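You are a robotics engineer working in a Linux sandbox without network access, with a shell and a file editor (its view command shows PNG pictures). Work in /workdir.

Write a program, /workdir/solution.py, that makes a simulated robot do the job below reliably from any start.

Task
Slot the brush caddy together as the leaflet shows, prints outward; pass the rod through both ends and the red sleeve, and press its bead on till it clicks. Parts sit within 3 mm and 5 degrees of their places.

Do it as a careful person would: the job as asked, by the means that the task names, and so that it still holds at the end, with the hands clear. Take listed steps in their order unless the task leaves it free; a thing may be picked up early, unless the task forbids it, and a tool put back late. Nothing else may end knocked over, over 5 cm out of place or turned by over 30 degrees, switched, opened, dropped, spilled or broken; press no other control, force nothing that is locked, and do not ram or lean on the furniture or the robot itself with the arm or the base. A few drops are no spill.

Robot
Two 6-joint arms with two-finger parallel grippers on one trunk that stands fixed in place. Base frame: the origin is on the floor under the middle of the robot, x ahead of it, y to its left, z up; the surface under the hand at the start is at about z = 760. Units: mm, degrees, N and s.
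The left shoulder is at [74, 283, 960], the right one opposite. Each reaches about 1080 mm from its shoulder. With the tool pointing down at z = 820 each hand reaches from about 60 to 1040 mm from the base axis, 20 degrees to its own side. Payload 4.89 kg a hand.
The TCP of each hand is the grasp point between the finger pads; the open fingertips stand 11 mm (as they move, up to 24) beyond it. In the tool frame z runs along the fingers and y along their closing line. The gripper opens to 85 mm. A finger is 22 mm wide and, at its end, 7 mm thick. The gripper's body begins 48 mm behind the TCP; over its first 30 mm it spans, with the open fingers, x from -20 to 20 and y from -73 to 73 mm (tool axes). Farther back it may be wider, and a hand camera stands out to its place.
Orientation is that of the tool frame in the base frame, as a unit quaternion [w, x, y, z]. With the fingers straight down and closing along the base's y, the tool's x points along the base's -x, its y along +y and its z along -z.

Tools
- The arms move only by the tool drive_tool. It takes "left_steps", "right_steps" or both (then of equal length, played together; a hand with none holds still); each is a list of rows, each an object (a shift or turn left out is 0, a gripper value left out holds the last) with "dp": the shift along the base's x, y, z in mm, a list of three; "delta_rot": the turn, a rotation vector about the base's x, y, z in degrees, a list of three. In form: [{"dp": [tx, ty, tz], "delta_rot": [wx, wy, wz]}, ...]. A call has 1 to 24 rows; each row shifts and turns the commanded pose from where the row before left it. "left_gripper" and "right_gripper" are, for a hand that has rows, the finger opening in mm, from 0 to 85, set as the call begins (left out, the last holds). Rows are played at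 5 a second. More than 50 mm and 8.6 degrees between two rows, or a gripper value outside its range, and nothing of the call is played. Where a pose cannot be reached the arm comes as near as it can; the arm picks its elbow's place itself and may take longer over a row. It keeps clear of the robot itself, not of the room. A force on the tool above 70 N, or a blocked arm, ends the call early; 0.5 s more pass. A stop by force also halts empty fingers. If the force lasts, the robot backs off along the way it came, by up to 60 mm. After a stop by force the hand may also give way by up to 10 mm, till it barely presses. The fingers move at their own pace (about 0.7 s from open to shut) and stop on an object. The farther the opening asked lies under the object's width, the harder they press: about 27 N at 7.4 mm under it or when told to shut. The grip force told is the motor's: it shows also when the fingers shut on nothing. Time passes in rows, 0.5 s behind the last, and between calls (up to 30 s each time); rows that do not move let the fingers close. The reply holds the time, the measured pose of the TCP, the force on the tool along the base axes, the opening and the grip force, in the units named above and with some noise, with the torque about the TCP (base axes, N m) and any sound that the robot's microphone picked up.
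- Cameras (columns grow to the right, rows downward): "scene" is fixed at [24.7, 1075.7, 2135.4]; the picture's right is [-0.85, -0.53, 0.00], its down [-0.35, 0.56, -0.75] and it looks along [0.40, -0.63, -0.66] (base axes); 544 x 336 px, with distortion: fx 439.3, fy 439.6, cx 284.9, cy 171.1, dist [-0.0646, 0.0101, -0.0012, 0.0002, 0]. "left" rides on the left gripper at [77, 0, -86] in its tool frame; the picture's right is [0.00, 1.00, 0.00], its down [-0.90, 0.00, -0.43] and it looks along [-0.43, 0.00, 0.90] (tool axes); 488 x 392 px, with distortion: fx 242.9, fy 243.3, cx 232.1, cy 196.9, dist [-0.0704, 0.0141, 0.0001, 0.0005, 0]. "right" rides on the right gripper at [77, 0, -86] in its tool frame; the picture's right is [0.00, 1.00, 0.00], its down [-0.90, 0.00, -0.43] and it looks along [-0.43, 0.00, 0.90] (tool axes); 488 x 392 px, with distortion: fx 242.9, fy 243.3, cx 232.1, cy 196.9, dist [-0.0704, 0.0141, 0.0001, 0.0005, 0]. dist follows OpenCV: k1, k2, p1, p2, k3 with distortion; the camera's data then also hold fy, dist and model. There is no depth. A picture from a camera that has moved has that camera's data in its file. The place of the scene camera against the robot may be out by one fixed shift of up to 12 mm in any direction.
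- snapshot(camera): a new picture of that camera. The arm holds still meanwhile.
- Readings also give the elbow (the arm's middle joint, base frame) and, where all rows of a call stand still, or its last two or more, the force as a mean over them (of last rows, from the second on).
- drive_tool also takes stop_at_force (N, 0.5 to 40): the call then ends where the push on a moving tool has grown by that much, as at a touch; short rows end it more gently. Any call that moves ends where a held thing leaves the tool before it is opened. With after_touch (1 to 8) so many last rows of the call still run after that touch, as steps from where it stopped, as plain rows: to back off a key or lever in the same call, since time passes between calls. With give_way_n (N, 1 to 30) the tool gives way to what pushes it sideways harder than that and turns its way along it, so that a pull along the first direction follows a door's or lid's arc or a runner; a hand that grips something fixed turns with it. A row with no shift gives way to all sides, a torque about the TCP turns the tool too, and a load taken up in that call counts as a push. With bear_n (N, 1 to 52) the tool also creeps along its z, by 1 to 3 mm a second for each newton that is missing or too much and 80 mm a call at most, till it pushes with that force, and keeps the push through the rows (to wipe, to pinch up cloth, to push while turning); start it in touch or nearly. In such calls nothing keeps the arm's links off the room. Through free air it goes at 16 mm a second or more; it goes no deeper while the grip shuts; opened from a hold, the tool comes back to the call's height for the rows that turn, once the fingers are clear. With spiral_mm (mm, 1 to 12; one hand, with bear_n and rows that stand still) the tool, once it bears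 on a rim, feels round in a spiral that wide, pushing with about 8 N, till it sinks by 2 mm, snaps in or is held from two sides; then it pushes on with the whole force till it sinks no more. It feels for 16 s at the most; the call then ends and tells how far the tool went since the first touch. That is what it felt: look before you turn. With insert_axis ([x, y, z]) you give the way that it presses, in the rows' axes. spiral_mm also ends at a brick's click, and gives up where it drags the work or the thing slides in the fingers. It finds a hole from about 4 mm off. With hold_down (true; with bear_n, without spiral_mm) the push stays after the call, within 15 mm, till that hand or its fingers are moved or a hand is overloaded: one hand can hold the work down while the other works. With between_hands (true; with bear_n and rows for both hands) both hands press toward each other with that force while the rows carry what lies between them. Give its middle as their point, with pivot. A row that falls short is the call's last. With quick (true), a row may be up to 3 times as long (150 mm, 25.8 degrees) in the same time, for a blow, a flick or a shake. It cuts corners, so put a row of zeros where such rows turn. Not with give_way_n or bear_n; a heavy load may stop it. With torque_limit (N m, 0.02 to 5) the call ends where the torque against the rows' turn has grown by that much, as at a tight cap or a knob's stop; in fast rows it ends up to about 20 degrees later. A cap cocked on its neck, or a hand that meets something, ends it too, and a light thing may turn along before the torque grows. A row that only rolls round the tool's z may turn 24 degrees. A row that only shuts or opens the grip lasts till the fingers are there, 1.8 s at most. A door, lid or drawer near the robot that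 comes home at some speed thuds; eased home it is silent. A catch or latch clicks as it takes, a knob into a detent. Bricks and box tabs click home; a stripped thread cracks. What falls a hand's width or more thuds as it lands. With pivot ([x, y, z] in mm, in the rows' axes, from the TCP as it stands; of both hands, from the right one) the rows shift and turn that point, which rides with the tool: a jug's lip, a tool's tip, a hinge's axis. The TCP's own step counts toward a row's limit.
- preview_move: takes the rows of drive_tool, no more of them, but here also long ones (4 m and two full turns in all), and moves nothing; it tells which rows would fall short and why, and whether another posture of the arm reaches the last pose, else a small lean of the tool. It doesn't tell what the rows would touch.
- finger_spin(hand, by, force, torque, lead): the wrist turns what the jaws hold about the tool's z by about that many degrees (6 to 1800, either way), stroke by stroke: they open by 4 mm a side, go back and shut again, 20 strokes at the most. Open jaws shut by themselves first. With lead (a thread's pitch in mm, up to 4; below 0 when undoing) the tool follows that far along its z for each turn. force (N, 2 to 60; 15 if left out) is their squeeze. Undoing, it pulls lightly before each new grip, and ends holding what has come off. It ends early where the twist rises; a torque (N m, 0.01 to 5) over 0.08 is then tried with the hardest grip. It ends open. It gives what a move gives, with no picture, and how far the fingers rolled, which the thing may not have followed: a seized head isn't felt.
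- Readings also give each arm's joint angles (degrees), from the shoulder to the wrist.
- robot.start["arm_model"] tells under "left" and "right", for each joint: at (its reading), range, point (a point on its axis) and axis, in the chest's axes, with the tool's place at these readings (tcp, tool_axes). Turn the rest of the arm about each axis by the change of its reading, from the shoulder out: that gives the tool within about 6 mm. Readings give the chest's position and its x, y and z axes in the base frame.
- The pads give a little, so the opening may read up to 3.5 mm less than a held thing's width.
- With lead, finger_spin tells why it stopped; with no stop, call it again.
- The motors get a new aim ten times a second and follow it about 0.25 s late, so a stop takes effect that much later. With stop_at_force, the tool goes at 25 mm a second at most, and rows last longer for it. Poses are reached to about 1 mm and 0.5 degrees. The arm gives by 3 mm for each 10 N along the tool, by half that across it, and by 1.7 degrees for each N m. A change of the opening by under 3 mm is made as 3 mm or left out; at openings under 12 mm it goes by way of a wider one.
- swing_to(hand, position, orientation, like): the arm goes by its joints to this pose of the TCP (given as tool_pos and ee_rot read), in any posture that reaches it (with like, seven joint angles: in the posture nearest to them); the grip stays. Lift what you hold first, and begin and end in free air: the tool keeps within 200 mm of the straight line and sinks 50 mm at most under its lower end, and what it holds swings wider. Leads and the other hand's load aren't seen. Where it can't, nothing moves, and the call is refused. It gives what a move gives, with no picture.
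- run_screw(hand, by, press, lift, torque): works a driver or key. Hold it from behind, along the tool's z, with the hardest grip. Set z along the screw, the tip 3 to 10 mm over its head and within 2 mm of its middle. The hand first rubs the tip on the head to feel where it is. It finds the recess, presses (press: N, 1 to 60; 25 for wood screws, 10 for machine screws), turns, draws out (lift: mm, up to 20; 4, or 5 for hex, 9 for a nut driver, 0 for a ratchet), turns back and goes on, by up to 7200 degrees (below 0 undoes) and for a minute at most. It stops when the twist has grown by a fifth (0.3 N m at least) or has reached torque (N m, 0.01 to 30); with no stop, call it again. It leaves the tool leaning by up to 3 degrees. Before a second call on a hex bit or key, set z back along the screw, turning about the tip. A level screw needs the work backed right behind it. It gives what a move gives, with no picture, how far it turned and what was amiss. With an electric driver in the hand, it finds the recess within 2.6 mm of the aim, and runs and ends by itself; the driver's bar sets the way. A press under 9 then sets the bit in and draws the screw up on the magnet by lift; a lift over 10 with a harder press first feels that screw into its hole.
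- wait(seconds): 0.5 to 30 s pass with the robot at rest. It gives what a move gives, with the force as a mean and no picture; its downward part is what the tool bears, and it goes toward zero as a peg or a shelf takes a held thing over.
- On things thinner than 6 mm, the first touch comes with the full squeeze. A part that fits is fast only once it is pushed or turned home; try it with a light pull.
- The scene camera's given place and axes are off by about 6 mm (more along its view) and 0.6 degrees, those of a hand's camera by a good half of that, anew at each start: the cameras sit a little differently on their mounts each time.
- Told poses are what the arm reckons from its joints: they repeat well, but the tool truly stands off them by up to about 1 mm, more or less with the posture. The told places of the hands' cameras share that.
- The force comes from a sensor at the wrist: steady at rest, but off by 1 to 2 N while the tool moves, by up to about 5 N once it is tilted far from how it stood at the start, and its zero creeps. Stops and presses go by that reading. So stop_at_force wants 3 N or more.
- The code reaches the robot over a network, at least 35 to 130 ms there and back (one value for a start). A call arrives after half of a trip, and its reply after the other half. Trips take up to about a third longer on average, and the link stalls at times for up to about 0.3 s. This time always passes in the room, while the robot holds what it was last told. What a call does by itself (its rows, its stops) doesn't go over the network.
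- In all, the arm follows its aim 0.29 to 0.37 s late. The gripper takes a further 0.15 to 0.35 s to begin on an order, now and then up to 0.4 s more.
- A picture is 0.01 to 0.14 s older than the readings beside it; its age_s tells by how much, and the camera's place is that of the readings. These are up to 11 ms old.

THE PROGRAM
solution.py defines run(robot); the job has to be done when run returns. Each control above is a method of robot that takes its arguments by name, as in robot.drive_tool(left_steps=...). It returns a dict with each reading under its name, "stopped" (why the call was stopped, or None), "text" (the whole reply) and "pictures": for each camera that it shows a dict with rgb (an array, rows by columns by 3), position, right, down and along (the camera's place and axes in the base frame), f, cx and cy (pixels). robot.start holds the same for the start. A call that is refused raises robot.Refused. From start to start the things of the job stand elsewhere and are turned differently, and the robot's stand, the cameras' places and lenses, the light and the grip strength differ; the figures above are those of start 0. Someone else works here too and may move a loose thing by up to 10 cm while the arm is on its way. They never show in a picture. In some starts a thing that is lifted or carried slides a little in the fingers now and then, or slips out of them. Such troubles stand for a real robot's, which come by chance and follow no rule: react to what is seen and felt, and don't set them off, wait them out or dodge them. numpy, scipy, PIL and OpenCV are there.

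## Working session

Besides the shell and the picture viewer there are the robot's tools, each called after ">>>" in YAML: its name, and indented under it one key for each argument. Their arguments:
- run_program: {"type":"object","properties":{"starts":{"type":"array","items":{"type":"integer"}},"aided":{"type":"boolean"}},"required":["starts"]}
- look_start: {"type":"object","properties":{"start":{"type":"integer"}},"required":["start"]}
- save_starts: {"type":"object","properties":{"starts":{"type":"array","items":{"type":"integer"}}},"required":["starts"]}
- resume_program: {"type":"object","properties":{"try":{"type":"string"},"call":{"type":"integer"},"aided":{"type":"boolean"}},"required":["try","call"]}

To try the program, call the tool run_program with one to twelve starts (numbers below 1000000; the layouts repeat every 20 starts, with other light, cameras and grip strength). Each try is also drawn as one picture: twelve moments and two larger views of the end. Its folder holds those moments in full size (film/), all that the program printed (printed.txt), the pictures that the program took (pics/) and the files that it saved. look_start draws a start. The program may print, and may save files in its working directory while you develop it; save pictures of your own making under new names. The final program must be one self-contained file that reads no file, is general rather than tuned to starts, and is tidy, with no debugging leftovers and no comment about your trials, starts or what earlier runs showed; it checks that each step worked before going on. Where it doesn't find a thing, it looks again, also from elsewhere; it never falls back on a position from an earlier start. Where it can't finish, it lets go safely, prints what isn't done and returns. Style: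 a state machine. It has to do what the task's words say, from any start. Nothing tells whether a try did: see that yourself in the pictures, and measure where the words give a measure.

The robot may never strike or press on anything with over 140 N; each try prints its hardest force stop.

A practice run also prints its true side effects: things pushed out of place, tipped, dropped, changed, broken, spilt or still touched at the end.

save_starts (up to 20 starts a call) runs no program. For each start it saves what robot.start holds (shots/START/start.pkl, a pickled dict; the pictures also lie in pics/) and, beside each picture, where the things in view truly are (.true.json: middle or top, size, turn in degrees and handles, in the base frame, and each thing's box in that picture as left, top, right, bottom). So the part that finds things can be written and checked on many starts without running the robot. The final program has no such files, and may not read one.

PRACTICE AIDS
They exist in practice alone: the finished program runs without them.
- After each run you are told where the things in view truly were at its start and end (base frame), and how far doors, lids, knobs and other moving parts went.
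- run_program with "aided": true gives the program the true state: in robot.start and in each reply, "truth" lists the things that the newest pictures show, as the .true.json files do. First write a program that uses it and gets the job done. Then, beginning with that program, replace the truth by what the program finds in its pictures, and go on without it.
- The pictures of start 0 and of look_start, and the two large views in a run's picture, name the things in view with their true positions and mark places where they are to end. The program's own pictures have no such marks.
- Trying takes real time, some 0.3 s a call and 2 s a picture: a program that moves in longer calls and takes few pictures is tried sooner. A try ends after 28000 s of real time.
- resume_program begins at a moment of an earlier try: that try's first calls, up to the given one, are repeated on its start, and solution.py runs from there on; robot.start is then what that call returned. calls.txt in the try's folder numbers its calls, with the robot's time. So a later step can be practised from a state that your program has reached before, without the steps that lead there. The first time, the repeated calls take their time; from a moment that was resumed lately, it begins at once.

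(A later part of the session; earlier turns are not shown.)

```bash
cd /workdir; cat src/d_hand.py src/e_bench.py
```

```text
# ---------------------------------------------------------------------------------------------------------------------
# The arms

class Setback(Exception):
    """A step has not gone as planned."""


class Dropped(Setback):
    """A part has left the fingers."""


def camera_pose(picture):
    axes = Rotation.from_matrix(np.column_stack([picture[name] for name in ("right", "down", "along")]))
    return shift(*picture["position"]) @ turn(*axes.as_rotvec(degrees=True))


class Hand:
    """One arm with its gripper and camera. tool is where it stands, aim where it was last told to go."""

    ROWS = 24

    def __init__(self, robot, name, side):
        self.robot, self.name, self.side = robot, name, side
        self.load = None
        self.read(robot.start)
        self.aim = self.tool.local.copy()
        self.told_mount = inverse(self.aim) @ camera_pose(robot.start["pictures"][name])
        self.mount = Node(self.told_mount)

    def read(self, reply):
        w, *xyz = reply[f"{self.name}_ee_rot"]
        pose = shift(*reply[f"{self.name}_tool_pos"])
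        pose[:3, :3] = Rotation.from_quat([*xyz, w]).as_matrix()
        self.tool = Node(pose)
        self.gap = reply[f"{self.name}_finger_gap"]
        self.force = np.array(reply[f"{self.name}_wrist_force"])
        self.heard = reply["text"]
        if self.load:
            self.load.parent = self.tool

    def bodies(self, with_camera=True):
        return [Body(shape, pose, self.tool) for shape, pose in hand_shapes(self.gap, with_camera)]

    def surface(self):
        """Points all over the hand and its load, in the tool frame."""
        points = hand_surface(round(self.gap))
        return np.vstack([points, apply(self.load.relative, self.load.points)]) if self.load else points

    def look(self, other):
        picture = self.robot.snapshot(camera=self.name)["pictures"][self.name]
        self.tool.local[:3, :3] = camera_pose(picture)[:3, :3] @ self.told_mount[:3, :3].T
        return View(picture, self.tool, self.mount, self.bodies(with_camera=False) + other.bodies())

    def rows(self, poses):
        """Rows from the aim through the poses, in the tenths that the robot works in, and the pose where they end."""
        rows, pose = [], self.aim
        for goal in poses:
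            step, rotation = np.round(goal[:3, 3] - pose[:3, 3], 1), np.round(rotation_between(pose, goal), 1)
            rows.append({"dp": step.tolist(), "delta_rot": rotation.tolist()})
            pose = shift(*pose[:3, 3] + step) @ turn(*rotation) @ shift(*-pose[:3, 3]) @ pose
        return rows, pose

    def through(self, goals, stride, angle=8.0):
        poses = [self.aim]
        for goal in goals:
            poses += path(poses[-1], goal, stride, angle)
        return poses[1:]

    def reaches(self, *goals):
        reply = self.robot.preview_move(**{f"{self.name}_steps": self.rows(self.through(goals, 300.0, 45.0))[0]})
        return f"{self.name} hand would fall short" not in reply

    def drive(self, *goals, stride=30.0, **options):
        """Move through the goals. Returns why the move was stopped, or None."""
        poses = self.through(goals, stride)
        for first in range(0, len(poses), self.ROWS):
            start = self.aim
            rows, self.aim = self.rows(poses[first:first + self.ROWS])
            reply = self.robot.drive_tool(**{f"{self.name}_steps": rows}, **options)
            self.take_in(reply, start)
            if reply["stopped"]:
                return reply["stopped"]
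        return None

    def take_in(self, reply, start):
        """Bring the aim and the load up to date after a move that began at start."""
        self.read(reply)
        if reply["stopped"] and "row's line" in reply["stopped"]:
            way = unit(self.aim[:3, 3] - start[:3, 3])
            self.aim = shift(*way * (way @ (self.tool.local[:3, 3] - self.aim[:3, 3]))) @ self.aim
        elif reply["stopped"]:
            self.aim = self.tool.local.copy()
        if self.load and (self.gap < 2 or "left the tool" in (reply["stopped"] or "")):
            raise Dropped(f"the {self.load.kind} slipped out of the {self.name} hand", self.unload())

    def move(self, *goals, stride=30.0):
        stopped = self.drive(*goals, stride=stride)
        if stopped or difference(self.tool.local, self.aim)[0] > 10:
            raise Setback(f"the {self.name} hand did not get there: {stopped or 'out of reach'}")

    def feel(self, way, force, stride=2.0):
        """Go straight along the way, but stop at a touch of that force. Returns the distance that is left."""
        goal = shift(*way) @ self.aim
        self.drive(goal, stride=stride, stop_at_force=force)
        return unit(way) @ (goal[:3, 3] - self.tool.local[:3, 3])

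    def set_gap(self, gap):
        if abs(gap - self.gap) > 2:
            self.drive(self.aim, **{f"{self.name}_gripper": gap})

    def unload(self):
        part, self.load = self.load, None
        if part:
            part.put(part.pose)
        return part

    def release(self, gap):
        part = self.unload()
        self.set_gap(gap)
        return part

    def eye_pose(self, target, yaw, tilt, distance):
        """The tool pose that puts the target in the middle of the picture."""
        camera = attitude(yaw, tilt) @ self.mount.pose
        return shift(*(target - apply(camera, distance * Z))) @ attitude(yaw, tilt)


# ---------------------------------------------------------------------------------------------------------------------
# The work place: what is known to stand where, and moving and measuring among it

FIXED = [0, 0, 0, 0, 0, 0]
TOOL_ERROR = [0.5, 0.5, 0.5, 0.1, 0.1, 0.1]
MOUNT_ERROR = [4, 4, 4, 0.6, 0.6, 0.6]
CADDY_PLAY = [0.3, 0.3, 0.1, 0.05, 0.05, 0.1]
SEATED_PLAY = [0.3, 0.3, 0.3, 0.4, 0.4, 0.2]
LOOSE = [3, 3, 3, 3, 3, 3]
RACK_HEIGHT = 28.0


class Bench:
    def __init__(self, robot):
        self.left, self.right = Hand(robot, "left", 1), Hand(robot, "right", -1)
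        self.caddy = Node(np.eye(4))
        self.floor = Part("floor", shift(z=-FLOOR_THICKNESS / 2), self.caddy)
        self.parts = []

    def other(self, hand):
        return self.right if hand is self.left else self.left

    def at(self, x=0.0, y=0.0, z=0.0):
        return apply(self.caddy.pose, [x, y, z])

    @property
    def board(self):
        return self.at(z=-FLOOR_THICKNESS)[2]

    @property
    def seated(self):
        return [part for part in self.parts if part.parent is self.caddy]

    def clearance(self, hand, poses, ignored=(), surface=None):
        """The least distance, up to 24 mm, of the hand and its load at these poses from all other known things."""
        surface = hand.surface() if surface is None else surface
        points = np.vstack([apply(pose, surface) for pose in poses])
        least = 24.0
        for body in [self.floor] + self.parts + self.other(hand).bodies():
            if body is not hand.load and body not in ignored:
                local = apply(inverse(body.pose), points)
                near = ((local > body.shape.low - least) & (local < body.shape.high + least)).all(1)
                least = body.shape.distance(local[near]).min(initial=least)
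        return min(least, points[:, 2].min() - self.board)

    def route(self, hand, goal, margin=12.0):
        """The lowest way to the goal that keeps clear of things and racks: up, across and down. None if there is none."""
        surface, start = hand.surface(), hand.aim
        ends = min(self.clearance(hand, [start]), margin) - 1, min(self.clearance(hand, [goal]), margin) - 1
        if ends[1] < 0:
            return None
        for rise in np.arange(0, 260, 15.0):
            level = min(start[2, 3], goal[2, 3]) + rise
            a, b = (shift(z=max(0.0, level - pose[2, 3])) @ pose for pose in (start, goal))
            across = [a] + path(a, b, 12.0, 6.0)
            lowest = min(apply(pose, surface)[:, 2].min() for pose in across)
            if lowest > self.board + RACK_HEIGHT + margin and self.clearance(hand, across) >= margin:
                upright = path(start, a, 8.0), path(b, goal, 8.0)
                clear = all(self.clearance(hand, poses) >= min(least, 2.0) for poses, least in zip(upright, ends))
                return [a, b, goal] if clear else None
        return None

    def try_travel(self, hand, goal):
        goals = self.route(hand, goal)
        if goals is None or not hand.reaches(*goals):
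            return False
        hand.move(*goals)
        hand.aim = shift(*0.4 * (hand.tool.local - hand.aim)[:3, 3]) @ hand.aim
        return True

    def travel(self, hand, goal):
        if not self.try_travel(hand, goal):
            raise Setback(f"the {hand.name} hand has no clear way")

    def park(self, hand, far=False):
        goal = shift(*self.at(40, hand.side * 400, 400) if far else self.at(-20, hand.side * 300, 260)) @ attitude()
        if difference(hand.aim, goal)[0] > 20:
            self.travel(hand, goal)

    def look(self, hand):
        return hand.look(self.other(hand))

    def look_at(self, hand, target, *stations):
        """A view of the target from the first of the stations (yaw, tilt, distance) that the hand can take."""
        if not hand.load:
            hand.set_gap(85)
        for extra in (0, 50, 100):
            for yaw, tilt, distance in stations:
                goal = hand.eye_pose(target, yaw, tilt, distance + extra)
                if self.clearance(hand, [goal]) > 20 and self.try_travel(hand, goal):
                    return self.look(hand)
        raise Setback(f"the {hand.name} hand has no place to look from")

    def measure(self, views, subjects, reaches=(8, 4, 2, 2)):
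        """Fit the subjects, each within its deviations, against the floor and the seated parts."""
        anchors = [part for part in self.seated if part not in subjects]
        freedom = {**{view.tool: TOOL_ERROR for view in views}, **{part: SEATED_PLAY for part in anchors},
                   self.caddy: CADDY_PLAY, **subjects}
        bodies = [self.floor] + anchors + [node for node in subjects if isinstance(node, Part)]
        found = fit(views, bodies, freedom, [part for part in self.parts if part not in bodies], reaches)
        for node in [self.caddy, *subjects]:
            node.commit()
        return found

    def nudge(self, hand, goal):
        """Move the hand so that its load comes from where it was measured to the goal."""
        hand.move(goal @ inverse(hand.load.pose) @ hand.tool.local, stride=10.0)
```

```bash
cd /workdir; cat src/f_job.py
```

```text
# ---------------------------------------------------------------------------------------------------------------------
# The leaflet's steps, in the caddy's frame

class Step:
    """A plate's place, with the hand and fingertip pose that seat it and the stations from which to watch that.

    hover is the height over the place at which the plate is lined up, let_go the height at which it is let go, and
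    skew the turn with which it is lowered between parts that leave it little room.
    """

    def __init__(self, name, kind, place, hand, fingertips, hover, stations, let_go=0.0, skew=0.0):
        self.name, self.kind, self.place, self.hand, self.stations = name, kind, place, hand, stations
        self.hover, self.let_go, self.skew = hover, let_go, skew
        self.grasp = inverse(place) @ shift(*place[:3, 3]) @ fingertips @ shift(z=-fingertip(PLY))


FROM_RIGHT = [(60, 30, 230), (40, 30, 230)]
FROM_LEFT = [(-30, 30, 240), (-50, 30, 240)]
PLATE_STEPS = [
    Step("left end", "end", frame(-X, Z, (0, END_Y, 0)), "left", shift(z=108) @ attitude(0), 16, FROM_RIGHT),
    Step("right end", "end", frame(X, Z, (0, -END_Y, 0)), "left", shift(z=108) @ attitude(0), 16, FROM_RIGHT),
    Step("long divider", "long", frame(Y, Z), "right", shift(z=33) @ attitude(90, -5), 16, FROM_LEFT, skew=20),
    Step("near side", "side", frame(-Y, Z, (-SIDE_X, 0, 0)), "right", shift(z=36) @ attitude(90), 70, FROM_LEFT),
    Step("far side", "side", frame(Y, Z, (SIDE_X, 0, 0)), "right", shift(z=36) @ attitude(90), 70, FROM_LEFT),
    Step("left short divider", "short", frame(X, Z, (0, DIVIDER_Y, 0)), "left", shift(-14, 0, 44) @ attitude(0, 38),
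         70, FROM_RIGHT, let_go=10),
    Step("middle short divider", "short", frame(X, Z), "left", shift(-22, 0, 34) @ attitude(0), 70, FROM_RIGHT),
    Step("right short divider", "short", frame(X, Z, (0, -DIVIDER_Y, 0)), "left", shift(-14, 0, 44) @ attitude(0, 38),
         70, FROM_RIGHT, let_go=10),
]
SLEEVE_PLACE = shift(z=HANDLE_Z) @ turn(x=-90)
ROD_PLACE = shift(0, -END_Y - PLY / 2 - 11.5, HANDLE_Z) @ turn(x=-90)
BEAD_PLACE = shift(0, END_Y + PLY / 2 + 11.5, HANDLE_Z) @ turn(z=180) @ turn(x=-90)
SLEEVE_GRASP = turn(x=90) @ shift(y=30) @ attitude(-90, 25) @ shift(z=-11)
ROD_GRASP = turn(x=90) @ shift(y=70) @ attitude(90, 30) @ shift(z=-11)
BEAD_GRASP = turn(x=90) @ shift(y=-3) @ attitude(90) @ shift(z=-21)
ROUND_IN_HAND = [0.3, 2, 3, 3, 0.5, 0]
SLEEVE_HELD = [0.2, 1, 0.1, 1, 0.2, 0]
PLATE_IN_HAND = [3, 3, 0.3, 0.4, 0.4, 3]
SURVEY_STATIONS = [(480, 170, 1120), (620, 170, 1180), (380, 170, 1120), (520, 380, 1200)]
CALIBRATION_STATIONS = [(0, -15), (0, 20), (-80, 15), (40, 0)]


class Job(Bench):
    def __init__(self, robot):
        super().__init__(robot)
        self.robot = robot
        self.steps = list(PLATE_STEPS)
        self.part = None

    @property
    def step(self):
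        return self.steps[0]

    @property
    def hand(self):
        return getattr(self, self.step.hand)

    def survey(self):
        for ahead, aside, height in SURVEY_STATIONS:
            for hand in (self.left, self.right):
                goal = shift(ahead, hand.side * aside, max(height, hand.aim[2, 3])) @ attitude(0, -10)
                hand.move(shift(z=goal[2, 3] - hand.aim[2, 3]) @ hand.aim, goal)
            for hand in (self.left, self.right):
                pose = find_floor(self.look(hand))
                if pose is not None:
                    self.caddy.put(pose)
                    return self.calibrate
        raise Setback("the caddy's floor is not to be seen")

    def calibrate(self):
        views = []
        for hand in (self.left, self.right):
            self.park(hand)
        for hand in (self.left, self.right):
            for yaw, tilt in CALIBRATION_STATIONS:
                views.append(self.look_at(hand, self.at(), (hand.side * yaw, tilt, 310)))
            views.append(self.look_at(hand, self.at(0, hand.side * 250, 20), (0, 10, 330)))
            self.park(hand)
        mounts = {hand.mount: MOUNT_ERROR for hand in (self.left, self.right)}
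        self.measure(views, {**mounts, self.caddy: [5, 5, 5, 0.3, 0.3, 3]}, (16, 8, 4, 2))
        dev_find_parts(self)
        self.measure(views, {**mounts, **{part: LOOSE for part in self.parts}}, (5, 3, 2))
        return self.choose

    def choose(self):
        if not self.steps:
            return self.take_sleeve
        loose = [part for part in self.parts if part.kind == self.step.kind and part.parent is None]
        self.part = min(loose, key=lambda part: part.pose[0, 3])
        return self.pick

    def grip(self, hand, part, grasps, opening, width, approach=50.0):
        """Take the part by the best of the grasps, after a last look at it."""
        self.park(self.other(hand), far=hand.side * (part.middle - self.at())[1] < -100) if not self.other(hand).load else None
        grasp = min(grasps, key=lambda g: abs(lean_and_yaw(part.pose @ g)[3] + hand.side * 30))
        hand.set_gap(opening)
        self.travel(hand, shift(z=approach) @ part.pose @ grasp)
        found = self.measure([self.look(hand)], {part: [1, 1, 1, 1, 1, 1 * part.is_plate]}, (5, 3, 2))
        if support(found, part)[0] < 0.55:
            raise Setback(f"the {part.kind} is not where it was")
        goal = part.pose @ grasp
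        hand.move(shift(z=approach) @ goal)
        if hand.feel(-approach * Z, 6, stride=5.0) > 2:
            raise Setback(f"the fingers met something above the {part.kind}")
        hand.set_gap(0)
        hand.move(hand.aim)
        if abs(hand.gap - width) > 3.5:
            raise Setback(f"the fingers missed the {part.kind}")
        part.put(hand.tool.pose @ inverse(grasp), hand.tool)
        hand.load = part

    def pick(self):
        flips = [np.eye(4)] if self.step.kind in ("end", "side") else [np.eye(4), turn(y=180)]
        part, hand = self.part, self.hand
        flip = min(flips, key=lambda f: abs(lean_and_yaw(part.pose @ f @ self.step.grasp)[3] + hand.side * 30))
        part.put(part.pose @ flip)
        self.grip(hand, part, [self.step.grasp], 26, PLY)
        hand.move(shift(z=RACK_HEIGHT + 13) @ hand.aim, stride=12.0)
        return self.carry

    def carry(self):
        step, hand = self.step, self.hand
        hover = self.caddy.pose @ shift(z=step.hover) @ step.place
        holder = inverse(hand.load.relative)
        self.travel(hand, hover @ shift(y=25 if not step.skew else 0) @ turn(y=step.skew) @ holder)
        hand.move(hover @ holder, stride=10.0)
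        return self.line_up

    def line_up(self):
        step, hand, eye = self.step, self.hand, self.other(self.hand)
        hover = shift(z=step.hover) @ step.place
        watch = self.look_at(eye, self.at(*hover[:3, 3]) + 15 * Z, *step.stations)
        for _ in range(3):
            self.measure([self.look(hand), watch], {self.part: PLATE_IN_HAND})
            away, turned = difference(self.part.pose, self.caddy.pose @ hover)
            self.nudge(hand, self.caddy.pose @ hover)
            if away < 1.2 and turned < 0.8:
                break
            watch = self.look(eye)
        return self.insert

    def insert(self):
        step, hand = self.step, self.hand
        left = hand.feel(-(step.hover - step.let_go + 1) * Z, 7)
        print(step.name, "left", left, hand.force)
        if left > 3:
            hand.move(shift(z=step.hover - step.let_go + 1 - left) @ hand.aim, stride=10.0)
            self.tries = getattr(self, "tries", 0) + 1
            if self.tries > 4:
                raise Setback("stuck")
            return self.line_up
        hand.release(15)
        hand.move(shift(z=60) @ hand.aim, stride=15.0)
        self.part.put(self.caddy.pose @ step.place, self.caddy)
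        return self.check

    def check(self):
        step, hand = self.step, self.hand
        self.measure([self.look(hand), self.look(self.other(hand))], {self.part: LOOSE})
        print(step.name, np.round(self.part.relative[:3, 3] - step.place[:3, 3], 1), np.round(rotation_between(step.place, self.part.relative), 1))
        self.steps.pop(0)
        return self.choose

    def named(self, kind):
        return next(part for part in self.parts if part.kind == kind)

    def take_sleeve(self):
        sleeve, hand = self.named("sleeve"), self.left
        rod = sleeve
        rod.put(shift(*rod.pose[:3, 3]) @ frame(unit(np.cross(rod.pose[:3, 2], Z)), np.cross(rod.pose[:3, 2], unit(np.cross(rod.pose[:3, 2], Z)))))
        self.grip(hand, sleeve, [SLEEVE_GRASP], 42, 22)
        hand.move(shift(z=30) @ hand.aim, stride=12.0)
        return self.hold_sleeve

    def hold_sleeve(self):
        sleeve, hand, eye = self.named("sleeve"), self.left, self.right
        self.travel(hand, self.caddy.pose @ shift(z=36) @ SLEEVE_PLACE @ inverse(sleeve.relative))
        watch = self.look_at(eye, self.at(0, -20, HANDLE_Z), (25, 35, 230))
        self.measure([self.look(hand), watch], {sleeve: ROUND_IN_HAND})
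        self.nudge(hand, self.caddy.pose @ shift(z=36) @ SLEEVE_PLACE)
        print("left", hand.feel(-36 * Z, 4))
        for _ in range(1):
            self.measure([self.look(hand), self.look(eye)], {sleeve: SLEEVE_HELD})
            print(difference(sleeve.pose, self.caddy.pose @ SLEEVE_PLACE))
            self.nudge(hand, self.caddy.pose @ SLEEVE_PLACE)
        return self.take_rod

    def take_rod(self):
        rod, hand = self.named("rod"), self.right
        rod.put(shift(*rod.pose[:3, 3]) @ frame(unit(np.cross(rod.pose[:3, 2], Z)), np.cross(rod.pose[:3, 2], unit(np.cross(rod.pose[:3, 2], Z)))))
        self.grip(hand, rod, [ROD_GRASP], 30, 10)
        hand.move(shift(z=30) @ hand.aim, stride=12.0)
        return self.start_rod

    def start_rod(self):
        rod, hand = self.named("rod"), self.right
        ready = shift(y=-ROD_TIP + 11 - 6) @ ROD_PLACE
        self.travel(hand, self.caddy.pose @ shift(y=-25) @ ready @ inverse(rod.relative))
        for back in (25, 0):
            self.measure([self.look(hand), self.look(self.left)], {rod: ROUND_IN_HAND, self.named("sleeve"): SLEEVE_HELD})
            self.nudge(hand, self.caddy.pose @ ready)
        along = self.caddy.pose[:3, 1]
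        for way in (30, 70):
            left = hand.feel(way * along, 4, stride=1.5 if way < 40 else 4.0)
            print("left", left, hand.force)
            if left > 2:
                raise Setback("rod stuck")
        hand.release(30)
        hand.move(shift(z=50) @ hand.aim)
        return self.push_rod

    def push_rod(self):
        rod, hand = self.named("rod"), self.right
        watch = self.look_at(hand, self.at(0, -130, HANDLE_Z), (20, 20, 230))
        self.measure([self.look(self.left), watch], {rod: [1, 1, 3, 1, 1, 0], self.named("sleeve"): SLEEVE_HELD})
        hand.set_gap(0)
        head = apply(rod.pose, [0, 0, -11])
        along = self.caddy.pose[:3, 1]
        self.travel(hand, shift(*head - (PAD_HALF_WIDTH + 6) * along) @ attitude(90) @ shift(z=-8))
        way = along @ (apply(self.caddy.pose @ ROD_PLACE, [0, 0, -11]) - head) + 6 - 1
        print("left", hand.feel((way - 22) * along, 4, stride=4.0), hand.force)
        print("left", hand.feel(22 * along, 4), hand.force)
        rod.put(self.caddy.pose @ ROD_PLACE, self.caddy)
        self.left.release(40).put(self.caddy.pose @ SLEEVE_PLACE, self.caddy)
        self.left.move(shift(z=50) @ self.left.aim)
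        hand.move(shift(*-15 * along) @ hand.aim)
        self.measure([self.look(self.left), self.look(hand)], {rod: [1, 1, 3, 1, 1, 0], self.named("sleeve"): [1, 1, 3, 1, 1, 0]})
        return self.take_bead

    def take_bead(self):
        bead, hand = self.named("bead"), self.left
        bead.put(shift(*bead.pose[:3, 3]) @ frame(unit(np.cross(bead.pose[:3, 2], Z)), np.cross(bead.pose[:3, 2], unit(np.cross(bead.pose[:3, 2], Z)))))
        self.grip(hand, bead, [BEAD_GRASP], 40, 22)
        self.look(hand)
        hand.move(shift(z=30) @ hand.aim, stride=12.0)
        return self.offer_bead

    def offer_bead(self):
        bead, rod, hand, eye = self.named("bead"), self.named("rod"), self.left, self.right
        self.travel(hand, self.caddy.pose @ shift(y=24) @ BEAD_PLACE @ inverse(bead.relative))
        watch = self.look_at(eye, self.at(0, 90, HANDLE_Z), (10, 45, 200), (20, 35, 220))
        for _ in range(2):
            self.measure([self.look(hand), watch], {bead: ROUND_IN_HAND, rod: [0.5, 0.5, 2, 0.3, 0.3, 0]})
            self.nudge(hand, shift(*apply(rod.pose, [0, 0, ROD_TIP + 11 + 4]) - self.at(*BEAD_PLACE[:3, 3])) @ self.caddy.pose @ BEAD_PLACE)
            watch = self.look(eye)
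        eye.set_gap(0)
        along = self.caddy.pose[:3, 1]
        head = apply(rod.pose, [0, 0, -11])
        self.travel(eye, shift(*head - (PAD_HALF_WIDTH + 6) * along) @ attitude(90) @ shift(z=-8))
        eye.feel(5.5 * along, 3)
        return self.press_bead

    def press_bead(self):
        hand, eye = self.left, self.right
        along = self.caddy.pose[:3, 1]
        print("left", hand.feel(-13 * along, 3, stride=1.0))
        stand, starts = eye.tool.local[:3, 3].copy(), (hand.aim, eye.aim)
        for k in range(14):
            rows, hand.aim = hand.rows([shift(*-0.8 * along) @ hand.aim])
            back, eye.aim = eye.rows([shift(*0.45 * along * (abs(hand.force[1]) > 2)) @ eye.aim])
            reply = self.robot.drive_tool(left_steps=rows, right_steps=back)
            hand.read(reply), eye.read(reply)
            print(k, hand.tool.local[1, 3].round(1), hand.force, eye.tool.local[1, 3].round(1))
            if abs(hand.force[1]) > 30 or "heard" in reply["text"]:
                break
        rows, hand.aim = hand.rows([hand.tool.local])
        back, eye.aim = eye.rows([shift(*-0.5 * along) @ eye.tool.local])
        reply = self.robot.drive_tool(left_steps=rows, right_steps=back)
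        hand.read(reply), eye.read(reply)
        hand.release(40)
        hand.move(shift(*15 * along) @ hand.aim)
        eye.move(shift(*-15 * along) @ eye.aim)
        self.park(hand)
        self.look_at(eye, self.at(0, 0, HANDLE_Z), (0, 45, 220))
        self.park(eye)
        return None


def run(robot):
    job = Job(robot)
    state = job.survey
    while state:
        try:
            state = state()
        except Setback as setback:
            print("SETBACK in", state.__name__, setback.args[0], job.left.aim[:3, 3] - job.at(), job.right.aim[:3, 3] - job.at())
            hand = job.hand if job.steps else job.right if "rod" in state.__name__ else job.left
            spot = hand.aim[:3, 3].copy()
            spot[2] = job.board + 20
            held = hand.load
            if held or job.other(hand).load:
                job.look(hand)
                job.look(job.other(hand))
                return
            hand.move(shift(z=60) @ hand.aim)
            job.park(job.other(hand), far=True)
            for station in ((0, -15, 300), (hand.side * -60, 20, 300)):
                job.look_at(hand, spot, station)
            job.park(hand)
            if not job.steps:
                return
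            job.parts.remove(job.part)
            job.steps.pop(0)
            state = job.choose
```

```bash
cd /workdir; for f in build hook replay calls pics vis arm e6 det detview stub; do echo "#### $f"; cat dev/$f.py; done; echo; cat /tmp/t.py
```

```text
#### build
import sys,glob,pickle,base64,zlib,os
# build.py [final | dev [RUN CALL [ENTRY]]]
def source(): return ''.join(open(f).read() for f in sorted(glob.glob('/workdir/src/*.py')))
def dev(state='',call=0,entry=''):
    return source()+(open('/workdir/dev/stub.py').read() if os.path.exists('/workdir/dev/stub.py') else '')+'\nDEV_STATE=%r\nDEV_CALL=%d\nDEV_ENTRY=%r\n'%(state,call,entry)+open('/workdir/dev/hook.py').read()
if __name__=='__main__':
    a=sys.argv[1:]
    if a and a[0]=='final': s=source()
    elif len(a)>1:
        d=glob.glob('/workdir/runs/%s*'%a[1])[0]; st=(pickle.load(open(d+'/states.pkl','rb')) if os.path.exists(d+'/states.pkl') else pickle.load(open(d+'/rec.pkl','rb'))['states'])[int(a[2])]
        s=dev(base64.b64encode(zlib.compress(st)).decode(),int(a[2]),a[3] if len(a)>3 else '')
    else: s=dev()
    compile(s,'solution.py','exec'); open('/workdir/solution.py','w').write(s); print(len(s.splitlines()),'lines')
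#### hook

# ---- development hook
import pickle as _pk, time as _tm, io as _io, sys as _sys, base64 as _b64, traceback as _tb, zlib as _zl
np.set_printoptions(precision=2,suppress=True,linewidth=200)
_logf=[]
def say(*a): print(*a,file=_sys.stdout if 'DEV_SHOW' in globals() else (_logf or _logf.append(open('log.txt','w',buffering=1)) or _logf)[0])
class _Rec:
    def __init__(s,robot):
        s._r=robot; s.start=robot.start; s.Refused=robot.Refused; s.log=[('start',{},robot.start)]; s.n=0; s.t=0
    def __getattr__(s,name):
        def call(**kw):
            s.n+=1
            try: r=getattr(s._r,name)(**kw)
            except s.Refused as e:
                s.log.append((name,kw,str(e))); raise
            s.log.append((name,kw,r)); s.t=r.get('time',s.t)
            if r.get('stopped') and 'as much as was asked' not in r['stopped']: say('   #%d stopped: %s'%(s.n,r['stopped']))
            for k in r:
                if 'sound' in k or 'heard' in k: say('   #%d %s: %s'%(s.n,k,r[k]))
            return r
        return call
class _P(_pk.Pickler):
    def persistent_id(s,o):
        if isinstance(o,_Rec): return 'robot'
        if isinstance(o,type) and globals().get(o.__name__) is o and o.__module__==__name__: return 'g:'+o.__name__
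        if isinstance(o,Shape):
            for k,v in SHAPES.items():
                if v is o: return 's:'+k
        if isinstance(o,Step): return 'p:'+o.name
class _U(_pk.Unpickler):
    def persistent_load(s,p):
        if p=='robot': return s.robot
        if p[0]=='g': return globals()[p[2:]]
        if p[0]=='s': return SHAPES[p[2:]]
        if p[0]=='p': return [x for v in globals().values() for x in (v if isinstance(v,list) else [v]) if isinstance(x,Step) and x.name==p[2:]][0]
_measure=Bench.measure
def _m(self,views,subjects,*a,**k):
    before={n:n.relative for n in subjects}
    f=_measure(self,views,subjects,*a,**k)
    out=[]
    for n in subjects:
        d=inverse(before[n])@n.relative
        out.append('%s d%s r%s %s'%(getattr(n,'kind','node'),d[:3,3].round(1),Rotation.from_matrix(d[:3,:3]).as_rotvec(degrees=True).round(1),
          ' '.join('%.2f/%d'%support(f,n,v) for v in views[:3]) if isinstance(n,Part) else ''))
    _m.k=getattr(_m,'k',0)+1
    say('   M%d #%d'%(_m.k,self.left.robot.n),'\n      '.join(out),'| floor %.2f/%d'%support(f,self.floor))
    if 'DEV_SHOW' in globals(): DEV_SHOW(_m.k,views,f,self)
    return f
Bench.measure=_m
def _wrap(name):
    f=getattr(Job,name)
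    def g(self):
        r=self.left.robot
        say('[%s] #%d t=%.0f cpu=%.0f'%(name,r.n,r.t,_tm.process_time()))
        try:
            b=_io.BytesIO();_P(b).dump((name,{k:v for k,v in self.__dict__.items()}));r.states[r.n]=r.states.get(r.n) or b.getvalue()
        except Exception as e: print('nopickle',e)
        return f(self)
    g.__name__=name
    setattr(Job,name,g)
for _n,_f in list(vars(Job).items()):
    if callable(_f) and not _n.startswith('_') and _f.__code__.co_argcount==1 and _n not in getattr(Job,'HELPERS',('work',)): _wrap(_n)
_run=run
def run(robot):
    r=_Rec(robot); r.states=globals()['_states']={}
    try:
        if DEV_STATE:
            u=_U(_io.BytesIO(_zl.decompress(_b64.b64decode(DEV_STATE))));u.robot=r;name,d=u.load();r.n=DEV_CALL
            def init(self,robot):
                self.__dict__.update(d); self.survey=getattr(self,DEV_ENTRY or name)
                if DEV_ENTRY:
                    for h in (self.left,self.right): h.read(robot.start); h.aim=h.tool.local.copy()
            Job.__init__=init
        _run(r)
    except Exception: print(_tb.format_exc())
    finally:
        print('END #%d t=%.0f cpu=%.0f'%(r.n,r.t,_tm.process_time()))
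        if 'DEV_SHOW' not in globals(): _pk.dump(dict(log=r.log,states=r.states,state=DEV_STATE,call=DEV_CALL,entry=DEV_ENTRY),open('rec.pkl','wb'))
#### replay
import sys,glob,pickle,numpy as np,base64,zlib
sys.path.insert(0,'/workdir/dev'); import build,vis
# replay.py RUN [from=CALL] [show=k,k] [stop=k] [crop=..] [sc=..]
o=dict(a.split('=') for a in sys.argv[2:]); run=glob.glob('/workdir/runs/%s*'%sys.argv[1])[0]
R=pickle.load(open(run+'/rec.pkl','rb')); log=R['log']; state,call,entry=R['state'],R['call'],R['entry']
if 'from' in o:
    n=int(o['from']); log=[log[0]]+log[1+n-call:]; call=n; entry=''; state=base64.b64encode(zlib.compress(R['states'][n])).decode()
class Done(BaseException): pass
class Robot:
    class Refused(Exception): pass
    start=log[0][2]; i=0
    def __getattr__(s,name):
        def f(**kw):
            s.i+=1
            if s.i>=len(log) or log[s.i][0]!=name: print('replay diverges at',s.i+call,name); raise Done
            if isinstance(log[s.i][2],str): raise s.Refused(log[s.i][2])
            return log[s.i][2]
        return f
G=vis.G; G['__name__']='sol'; ims=[]; show=[int(k) for k in o.get('show','').split(',') if k]
def DEV_SHOW(k,views,found,job):
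    if k in show:
        for v in views: ims.append(vis.overlay(v,found,sc=float(o.get('sc',2)),crop=int(o.get('crop',0)),gain=float(o.get('gain',1.2))))
    G['last']=(views,found,job)
    if k>=int(o.get('stop',max(show) if show else 1e9)): raise Done
G['DEV_SHOW']=DEV_SHOW
open('/tmp/sol_replay.py','w').write(build.dev(state,call,entry))
exec(compile(build.dev(state,call,entry),'/tmp/sol_replay.py','exec'),G)
if 'pre' in o: exec(open(o['pre']).read(),G)
try: G['run'](Robot())
except Done: pass
if ims: vis.sheet(ims,int(o.get('cols',2)))
if 'post' in o: exec(open(o['post']).read(),G)
if 'save' in o: pickle.dump(G['_states'],open(run+'/states.pkl','wb'))
#### calls
import sys,glob,pickle,numpy as np
np.set_printoptions(precision=1,suppress=True,linewidth=200)
R=pickle.load(open(glob.glob('/workdir/runs/%s*'%sys.argv[1])[0]+'/rec.pkl','rb'));a,b=int(sys.argv[2]),int(sys.argv[3])
for i,(n,kw,r) in enumerate(R['log']):
    i+=R['call']
    if not a<=i<=b or n=='start': continue
    if isinstance(r,str): print(i,n,'REFUSED',r);continue
    if n in('snapshot','preview_move'):
        if len(sys.argv)>4: print(i,n,kw.get('camera',''),r['text'][:300] if n!='snapshot' else '')
        continue
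    for h in('left','right'):
        if h+'_steps' in kw or n=='wait':
            st=kw.get(h+'_steps',[])
            print(i,h[0],len(st),np.sum([s['dp'] for s in st],0),{k:v for k,v in kw.items() if 'steps' not in k},'t',r['time'],r[h+'_tool_pos'],'F',r[h+'_wrist_force'],'gap',r[h+'_finger_gap'],r[h+'_finger_force'],(r['stopped'] or '')[:60])
    if len(sys.argv)>4 and sys.argv[4]=='t': print(r['text'])
#### pics
import sys,glob,pickle,numpy as np,cv2
sys.path.insert(0,'/workdir/dev'); from vis import sheet
# pics.py RUN first last [scale cols]
R=pickle.load(open(glob.glob('/workdir/runs/%s*'%sys.argv[1])[0]+'/rec.pkl','rb'));a,b=int(sys.argv[2]),int(sys.argv[3]);sc=float(sys.argv[4]) if len(sys.argv)>4 else 1;ims=[]
for i,(n,kw,r) in enumerate(R['log']):
    if n=='snapshot' and a<=i+R['call']<=b:
        im=cv2.resize(np.ascontiguousarray(r['pictures'][kw['camera']]['rgb'][::-1,::-1]),None,fx=sc,fy=sc,interpolation=cv2.INTER_CUBIC);cv2.putText(im,'%d %s'%(i+R['call'],kw['camera']),(4,14),0,.5,(255,255,0));ims.append(im)
sheet(ims,int(sys.argv[5]) if len(sys.argv)>5 else 4)
#### vis
import sys,pickle,numpy as np,cv2,glob
G={}
def load(upto='z'):
    src=''.join(open(f).read() for f in sorted(glob.glob('/workdir/src/*.py')) if f.split('/')[-1][0]<=upto)
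    exec(compile(src,'all','exec'),G); return G
def overlay(view,found,sc=3,crop=None,gain=1.0):
    im=cv2.resize(np.clip(view.rgb*gain,0,255).astype(np.uint8),None,fx=sc,fy=sc,interpolation=cv2.INTER_CUBIC)
    allp=[]
    for c in found:
        if c.view is not view: continue
        px=view.project(G['apply'](c.body.pose,c.points))[0]; m,t,_,_=c.residuals(1.5); allp.append(px)
        for p,tt,w in zip(px,t,c.weights):
            col=(0,255,0) if tt>.5 else (255,0,255)
            if w<.3: col=(0,160,255)
            cv2.circle(im,tuple(np.round(((p+.5)*sc-.5)).astype(int)),1 if sc>=3 else 0,col,-1)
    if crop and allp:
        a=np.vstack(allp);lo=np.maximum(a.min(0)-crop,0)*sc;hi=(a.max(0)+crop)*sc
        im=im[int(lo[1]):int(hi[1]),int(lo[0]):int(hi[0])]
    return np.ascontiguousarray(im[::-1,::-1])
def sheet(ims,cols,path='/tmp/a.png'):
    rows=[]
    for i in range(0,len(ims),cols):
        r=ims[i:i+cols];h=max(x.shape[0] for x in r)
        rows.append(np.hstack([np.pad(x,((0,h-x.shape[0]+3),(0,3),(0,0))) for x in r]))
    w=max(r.shape[1] for r in rows)
    cv2.imwrite(path,np.vstack([np.pad(r,((0,0),(0,w-r.shape[1]),(0,0))) for r in rows])[...,::-1])
def rectv(v,T,ur,vr,sc,outl=(),gain=1.2):
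    U,W=np.meshgrid(np.arange(ur[0],ur[1],1/sc),np.arange(vr[1],vr[0],-1/sc))
    im=np.clip(v.sample(v.project(G['apply'](T,np.stack([U,W,0*U],-1)))[0],interpolation=cv2.INTER_CUBIC)*gain,0,255).astype(np.uint8)
    for o in outl:
        o=np.array(o,float)
        for a,b in zip(o,np.roll(o,-1,0)):
            for t in np.linspace(0,1,max(2,int(np.linalg.norm(b-a)*.7))):
                p=a+(b-a)*t;cv2.circle(im,(int(round((p[0]-ur[0])*sc)),int(round((vr[1]-p[1])*sc))),1,(0,255,0),-1)
    return im
def face(v,b,sc=5,gain=1.2,ur=None,vr=None):
    e=G['apply'](G['inverse'](b.pose),v.pose[:3,3]);s=b.shape
    return rectv(v,b.pose@G['shift'](0,0,np.sign(e[2])*s.half),ur or (s.low[0]-6,s.high[0]+6),vr or (s.low[1]-6,s.high[1]+6),sc,s.outlines,gain)
#### arm
import sys,pickle; sys.path.insert(0,'dev')
from vis import *
globals().update(load('a'))
from scipy.optimize import least_squares
S=pickle.load(open('shots/0/start.pkl','rb')); M=S['arm_model']; chest=np.array(S['chest position'])
def fk(h,q):
    m=M[h];T=np.eye(4);pts=[]
    for p,ax,at,a in zip(m['point'],m['axis'],m['at'],q):
        p=np.array(p);pts.append(apply(T,p)+chest)
        T=T@shift(*p)@turn(*np.array(ax)*(a-at))@shift(*-p)
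    tool=shift(*m['tcp']);tool[:3,:3]=np.array(m['tool_axes']).T
    tool=shift(*chest)@T@tool
    return tool,np.array(pts+[tool[:3,3]])
def ik(h,goal):
    q0=np.array(M[h]['at'],float);q0[-1]+=lean_and_yaw(goal)[3]*(1 if h=='left' else -1)
    free=[0,1,3,4,5,6]
    def full(x): q=q0.copy();q[free]=x;return q
    def r(x): T=fk(h,full(x))[0];return np.r_[T[:3,3]-goal[:3,3],5*rotation_between(goal,T)]
    s=least_squares(r,q0[free]);return full(s.x),s.cost
def chain(h,goal):
    q,c=ik(h,goal);p=fk(h,q)[1];return np.vstack([np.linspace(a,b,12) for a,b in zip(p,p[1:])]),q,c
from scipy.spatial.distance import cdist
np.set_printoptions(precision=0,suppress=True,linewidth=200)
if __name__=='__main__':
  for park in [(-20,-400,260),(60,-400,260),(-150,-420,260),(-20,-420,400),(100,-400,400),(-200,-400,400),(100,-350,300),(-20,-420,500)]:
    out=[]
    for fx,fy in [(420,20),(420,-80),(620,20),(620,-130),(470,-80)]:
        f=np.array([fx,fy,812.])
        R,qr,cr=chain('right',shift(*f+park)@attitude())
        d=[]
        for z in (23,110):
            L,ql,cl=chain('left',shift(*f+(-48,-232,z))@attitude(-90)); d.append(cdist(L,R).min())
        out.append((int(min(d)),int(R[:,1].min()-fy),int(cr+cl)))
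    print(park,out)
  for fx,fy in [(420,20),(420,-80),(620,20),(620,-130),(470,-80)]:
        f=np.array([fx,fy,812.]);print(chain('left',shift(*f+(-48,-232,23))@attitude(-90))[1], chain('right',shift(*f+(-100,-284,24))@attitude(90,30))[0][:,1].min()-fy)
#### e6

def run(robot):
    r=_Rec(robot); r.states={}
    try:
        job=Job(r); job.survey(); job.calibrate()
        rng=np.random.default_rng(int(abs(job.at()[0]*1000))%100000)
        kinds=list(rng.permutation(['end','long','side','short','sleeve','rod','bead']))[:5]
        for k in kinds:
            try:
                part=min([p for p in job.parts if p.kind==k],key=lambda p:p.pose[0,3])
                if part.is_plate:
                    job.steps=[s for s in PLATE_STEPS if s.kind==k]; job.part=part; job.pick(); hand=job.hand
                else:
                    getattr(job,'take_'+k)(); hand=job.right if k=='rod' else job.left
                c=job.at(rng.uniform(-60,60),0,0); f=rng.uniform(.2,1.1)
                p=hand.aim[:3,3]*(1-f)+c*f; p[2]=hand.aim[2,3]+rng.uniform(20,110)
                l=lean_and_yaw(hand.aim)
                goal=shift(*p)@attitude(l[3]*rng.uniform(.3,1),rng.uniform(0,12))
                for up in (0,60,120):
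                    if job.try_travel(hand,shift(z=up)@goal): break
                hand.release(50); job.parts.remove(part)
                hand.move(shift(z=max(0,1080-hand.aim[2,3]))@hand.aim)
                job.park(hand)
            except Setback as e:
                print('SB',k,e.args[0])
                for h in (job.left,job.right):
                    h.release(50); h.move(shift(z=max(0,1050-h.aim[2,3]))@h.aim)
                job.parts.remove(part) if part in job.parts else None
        views=[]
        for hand,y in ((job.left,250),(job.left,0),(job.right,-250),(job.right,0)):
            job.park(job.other(hand),far=True); s=hand.side
            for yaw,tilt in ((0,-25),(0,20),(-80*s,15),(-135*s,5),(70*s,10)) if y or s>0 else ((-80*s,15),(-135*s,5)):
                try: views.append(job.look_at(hand,job.at(0,y,10),(yaw,tilt,350)))
                except Setback as e: print('no view',hand.name,y,yaw,tilt)
        _pk.dump(dict(kinds=kinds,caddy=job.caddy.pose,parts=[(p.kind,p.pose) for p in job.parts],views=[dict(rgb=v.rgb.astype(np.uint8),valid=v.valid,focal=v.focal,middle=v.middle,pose=v.pose,tool=v.tool.pose,cam='left' if v.mount is job.left.mount else 'right',blockers=[b.pose for b in v.blockers]) for v in views]),open('det.pkl','wb'))
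        print(kinds)
    except Exception: print(_tb.format_exc())
    finally: _pk.dump(dict(log=r.log,states={},state='',call=0,entry=''),open('rec.pkl','wb'))
#### det
import sys,glob,pickle,time,numpy as np,cv2
sys.path.insert(0,'/workdir/dev'); import vis
globals().update(vis.load('e'))
np.set_printoptions(precision=2,suppress=True,linewidth=200)
def scene(f):
    d=pickle.load(open(f,'rb')); views=[]
    sh=[s for s,_ in hand_shapes(85,False)+hand_shapes(85)]
    for x in d['views']:
        v=View.__new__(View); v.rgb=x['rgb'].astype(np.float32).clip(1,255); v.valid=x['valid']; v.focal=x['focal']; v.middle=x['middle']
        v.tool=Node(x['tool']); v.mount=Node(inverse(x['tool'])@x['pose']); v.blockers=[Body(s,p) for s,p in zip(sh,x['blockers'])]; v.cam=x['cam']; views.append(v)
    caddy=Node(d['caddy']); floor=Part('floor',shift(z=-6),caddy)
    for cam in('left','right'):
        mine=[v for v in views if v.cam==cam]; w=floor_tint(mine,floor)
        if '014' in f:
            import os
            R=pickle.load(open(os.path.dirname(f)+'/rec.pkl','rb'))['log']
            p=[r['pictures'][cam]['rgb'] for n,kw,r in R[4:45] if n=='snapshot' and kw['camera']==cam][:2]
            w=np.median(np.vstack([tints(a[175:215,190:280].reshape(-1,3).astype(float)+.5) for a in p]),0)
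        for v in mine: v.white=w
    return d,views,caddy,floor
NAMES={'berry end panel':'end','flower side panel':'side','long divider':'long','short divider':'short','handle sleeve':'sleeve','handle rod':'rod','handle bead':'bead'}
def truth(f,d):
    if '014' not in f: return [(k,Part(k,p).middle) for k,p in d['parts']]
    import os
    R=pickle.load(open(os.path.dirname(f)+'/rec.pkl','rb'))['log']; out=[]
    for n,kw,r in [x for x in R if x[0]=='snapshot'][:-18:-1]:
        T=r['truth']; T=T['things'] if isinstance(T,dict) else T
        for t in T:
            if t['name'] in NAMES and not any(k==NAMES[t['name']] and np.linalg.norm(c-t['centre'])<8 for k,c in out): out.append((NAMES[t['name']],np.array(t['centre'])))
    return out
#### detview
import sys,glob,pickle,numpy as np,cv2
sys.path.insert(0,'/workdir/dev'); from vis import sheet
ims=[]
for f in sorted(glob.glob('/workdir/runs/014*/det.pkl')):
    d=pickle.load(open(f,'rb')); print(f,len(d['views']))
    for i in eval(sys.argv[1]):
        im=np.ascontiguousarray(d['views'][i]['rgb'][::-1,::-1][90:-16,16:-16]); cv2.putText(im,f.split('/')[-2]+' %d'%i,(4,14),0,.5,(255,255,0)); ims.append(im)
sheet(ims,4)
#### stub

def dev_find_floor(job):
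    t=[t for t in job.robot.start["truth"]["things"] if t["name"]=="caddy floor"] if isinstance(job.robot.start["truth"],dict) else [t for t in job.robot.start["truth"] if t["name"]=="caddy floor"]
    job.caddy.put(shift(*t[0]["centre"])@shift(z=6))
def dev_find_parts(job):
    c=job.at();P=frame(-Y,Z)
    for k,p in [('end',(20,205,811)),('end',(80,205,811)),('long',(5,-260,811)),('side',(55,-260,800)),('side',(105,-260,800)),('short',(-40,340,800)),('short',(15,340,800)),('short',(70,340,800))]:
        job.parts.append(Part(k,shift(c[0]+p[0],c[1]+p[1],p[2])@P))
    job.parts+=[Part('sleeve',shift(c[0]-48,c[1]-260,825)@turn(x=-90)),Part('rod',shift(c[0]-100.5,c[1]-349,826)@turn(x=-90)),Part('bead',shift(c[0]-55,c[1]+202,825)@turn(x=90))]

exec(open('/workdir/dev/det.py').read())
for a in sys.argv[2:]: exec(a,vis.G)
for f in sorted(glob.glob(sys.argv[1])):
  d,views,caddy,floor=scene(f); T=truth(f,d); t=time.time()
  F=Finder(views,caddy.pose,[floor]); out=[]
  for kind in ['end','end','side','side','short','short','short','sleeve','rod','bead','long']:
    err=lambda p:min([np.linalg.norm(p.middle-c) for k,c in T if k==kind]+[999])
    p=F.find(kind); res,b=F.log; i=[r[1] for r in res].index(b); fl=res[-1][0]-max(r[0] for r in res[:-1] or res); P=b.pose
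    ori='' if kind in('sleeve',) else ('U' if P[2,1]>.95 else 'D' if P[2,1]<-.95 else 'f')+(('+' if P[0,2]<-.5 or P[2,2]>.5 else '-') if kind in PRINTED else '') if b.is_plate else '%+.0f'%P[1,2]
    out.append("%s%d %.2f %.0f%s%s%s"%(kind[:2],i,res[i][0],err(b),ori,"%+.0f"%(100*fl) if kind in("side","short") else " %.2f,%.2f,%.2f"%(P[1,2],*vis.G["DARK"]) if kind=="bead" else "",'' if p else '!'))
  print(f[-16:-4],'%.0fs'%(time.time()-t),'|'.join(out))
```

View /workdir/start0/pics/000_scene.png

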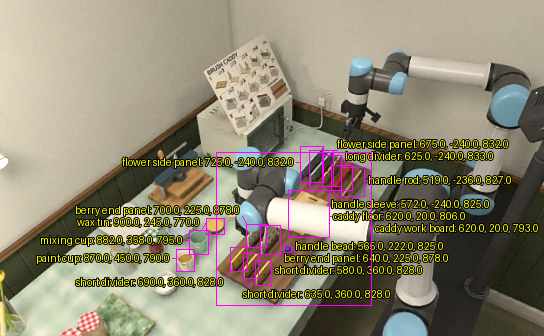

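```bash
cd /workdir; ls runs; ls runs/013_start1 runs/014* | head -60; ls start0/pics
```

```text
002_start0
003_start0
004_start0
005_start0
006_start0
007_start1
008_start1
009_start1
010_start1
011_start1
012_start1
013_start0
013_start10
013_start13
013_start17
013_start2
013_start3
013_start4
013_start5
013_start6
013_start7
013_start8
013_start9
014_start1
014_start12
014_start16
014_start3
014_start5
014_start8
runs/014_start1:
calls.txt
det.pkl
film
film.png
log.txt
pics
printed.txt
rec.pkl
solution.py

runs/014_start12:
calls.txt
det.pkl
film
film.png
log.txt
pics
printed.txt
rec.pkl
solution.py

runs/014_start16:
calls.txt
det.pkl
film
film.png
log.txt
pics
printed.txt
rec.pkl
solution.py

runs/014_start3:
calls.txt
det.pkl
film
film.png
log.txt
pics
printed.txt
rec.pkl
solution.py

runs/014_start5:
calls.txt
det.pkl
film
film.png
log.txt
pics
printed.txt
rec.pkl
solution.py

runs/014_start8:
calls.txt
det.pkl
film
film.png
000_left.json
000_left.png
000_right.json
000_right.png
000_scene.json
000_scene.pngls: cannot access 'runs/013_start1': No such file or directory
```

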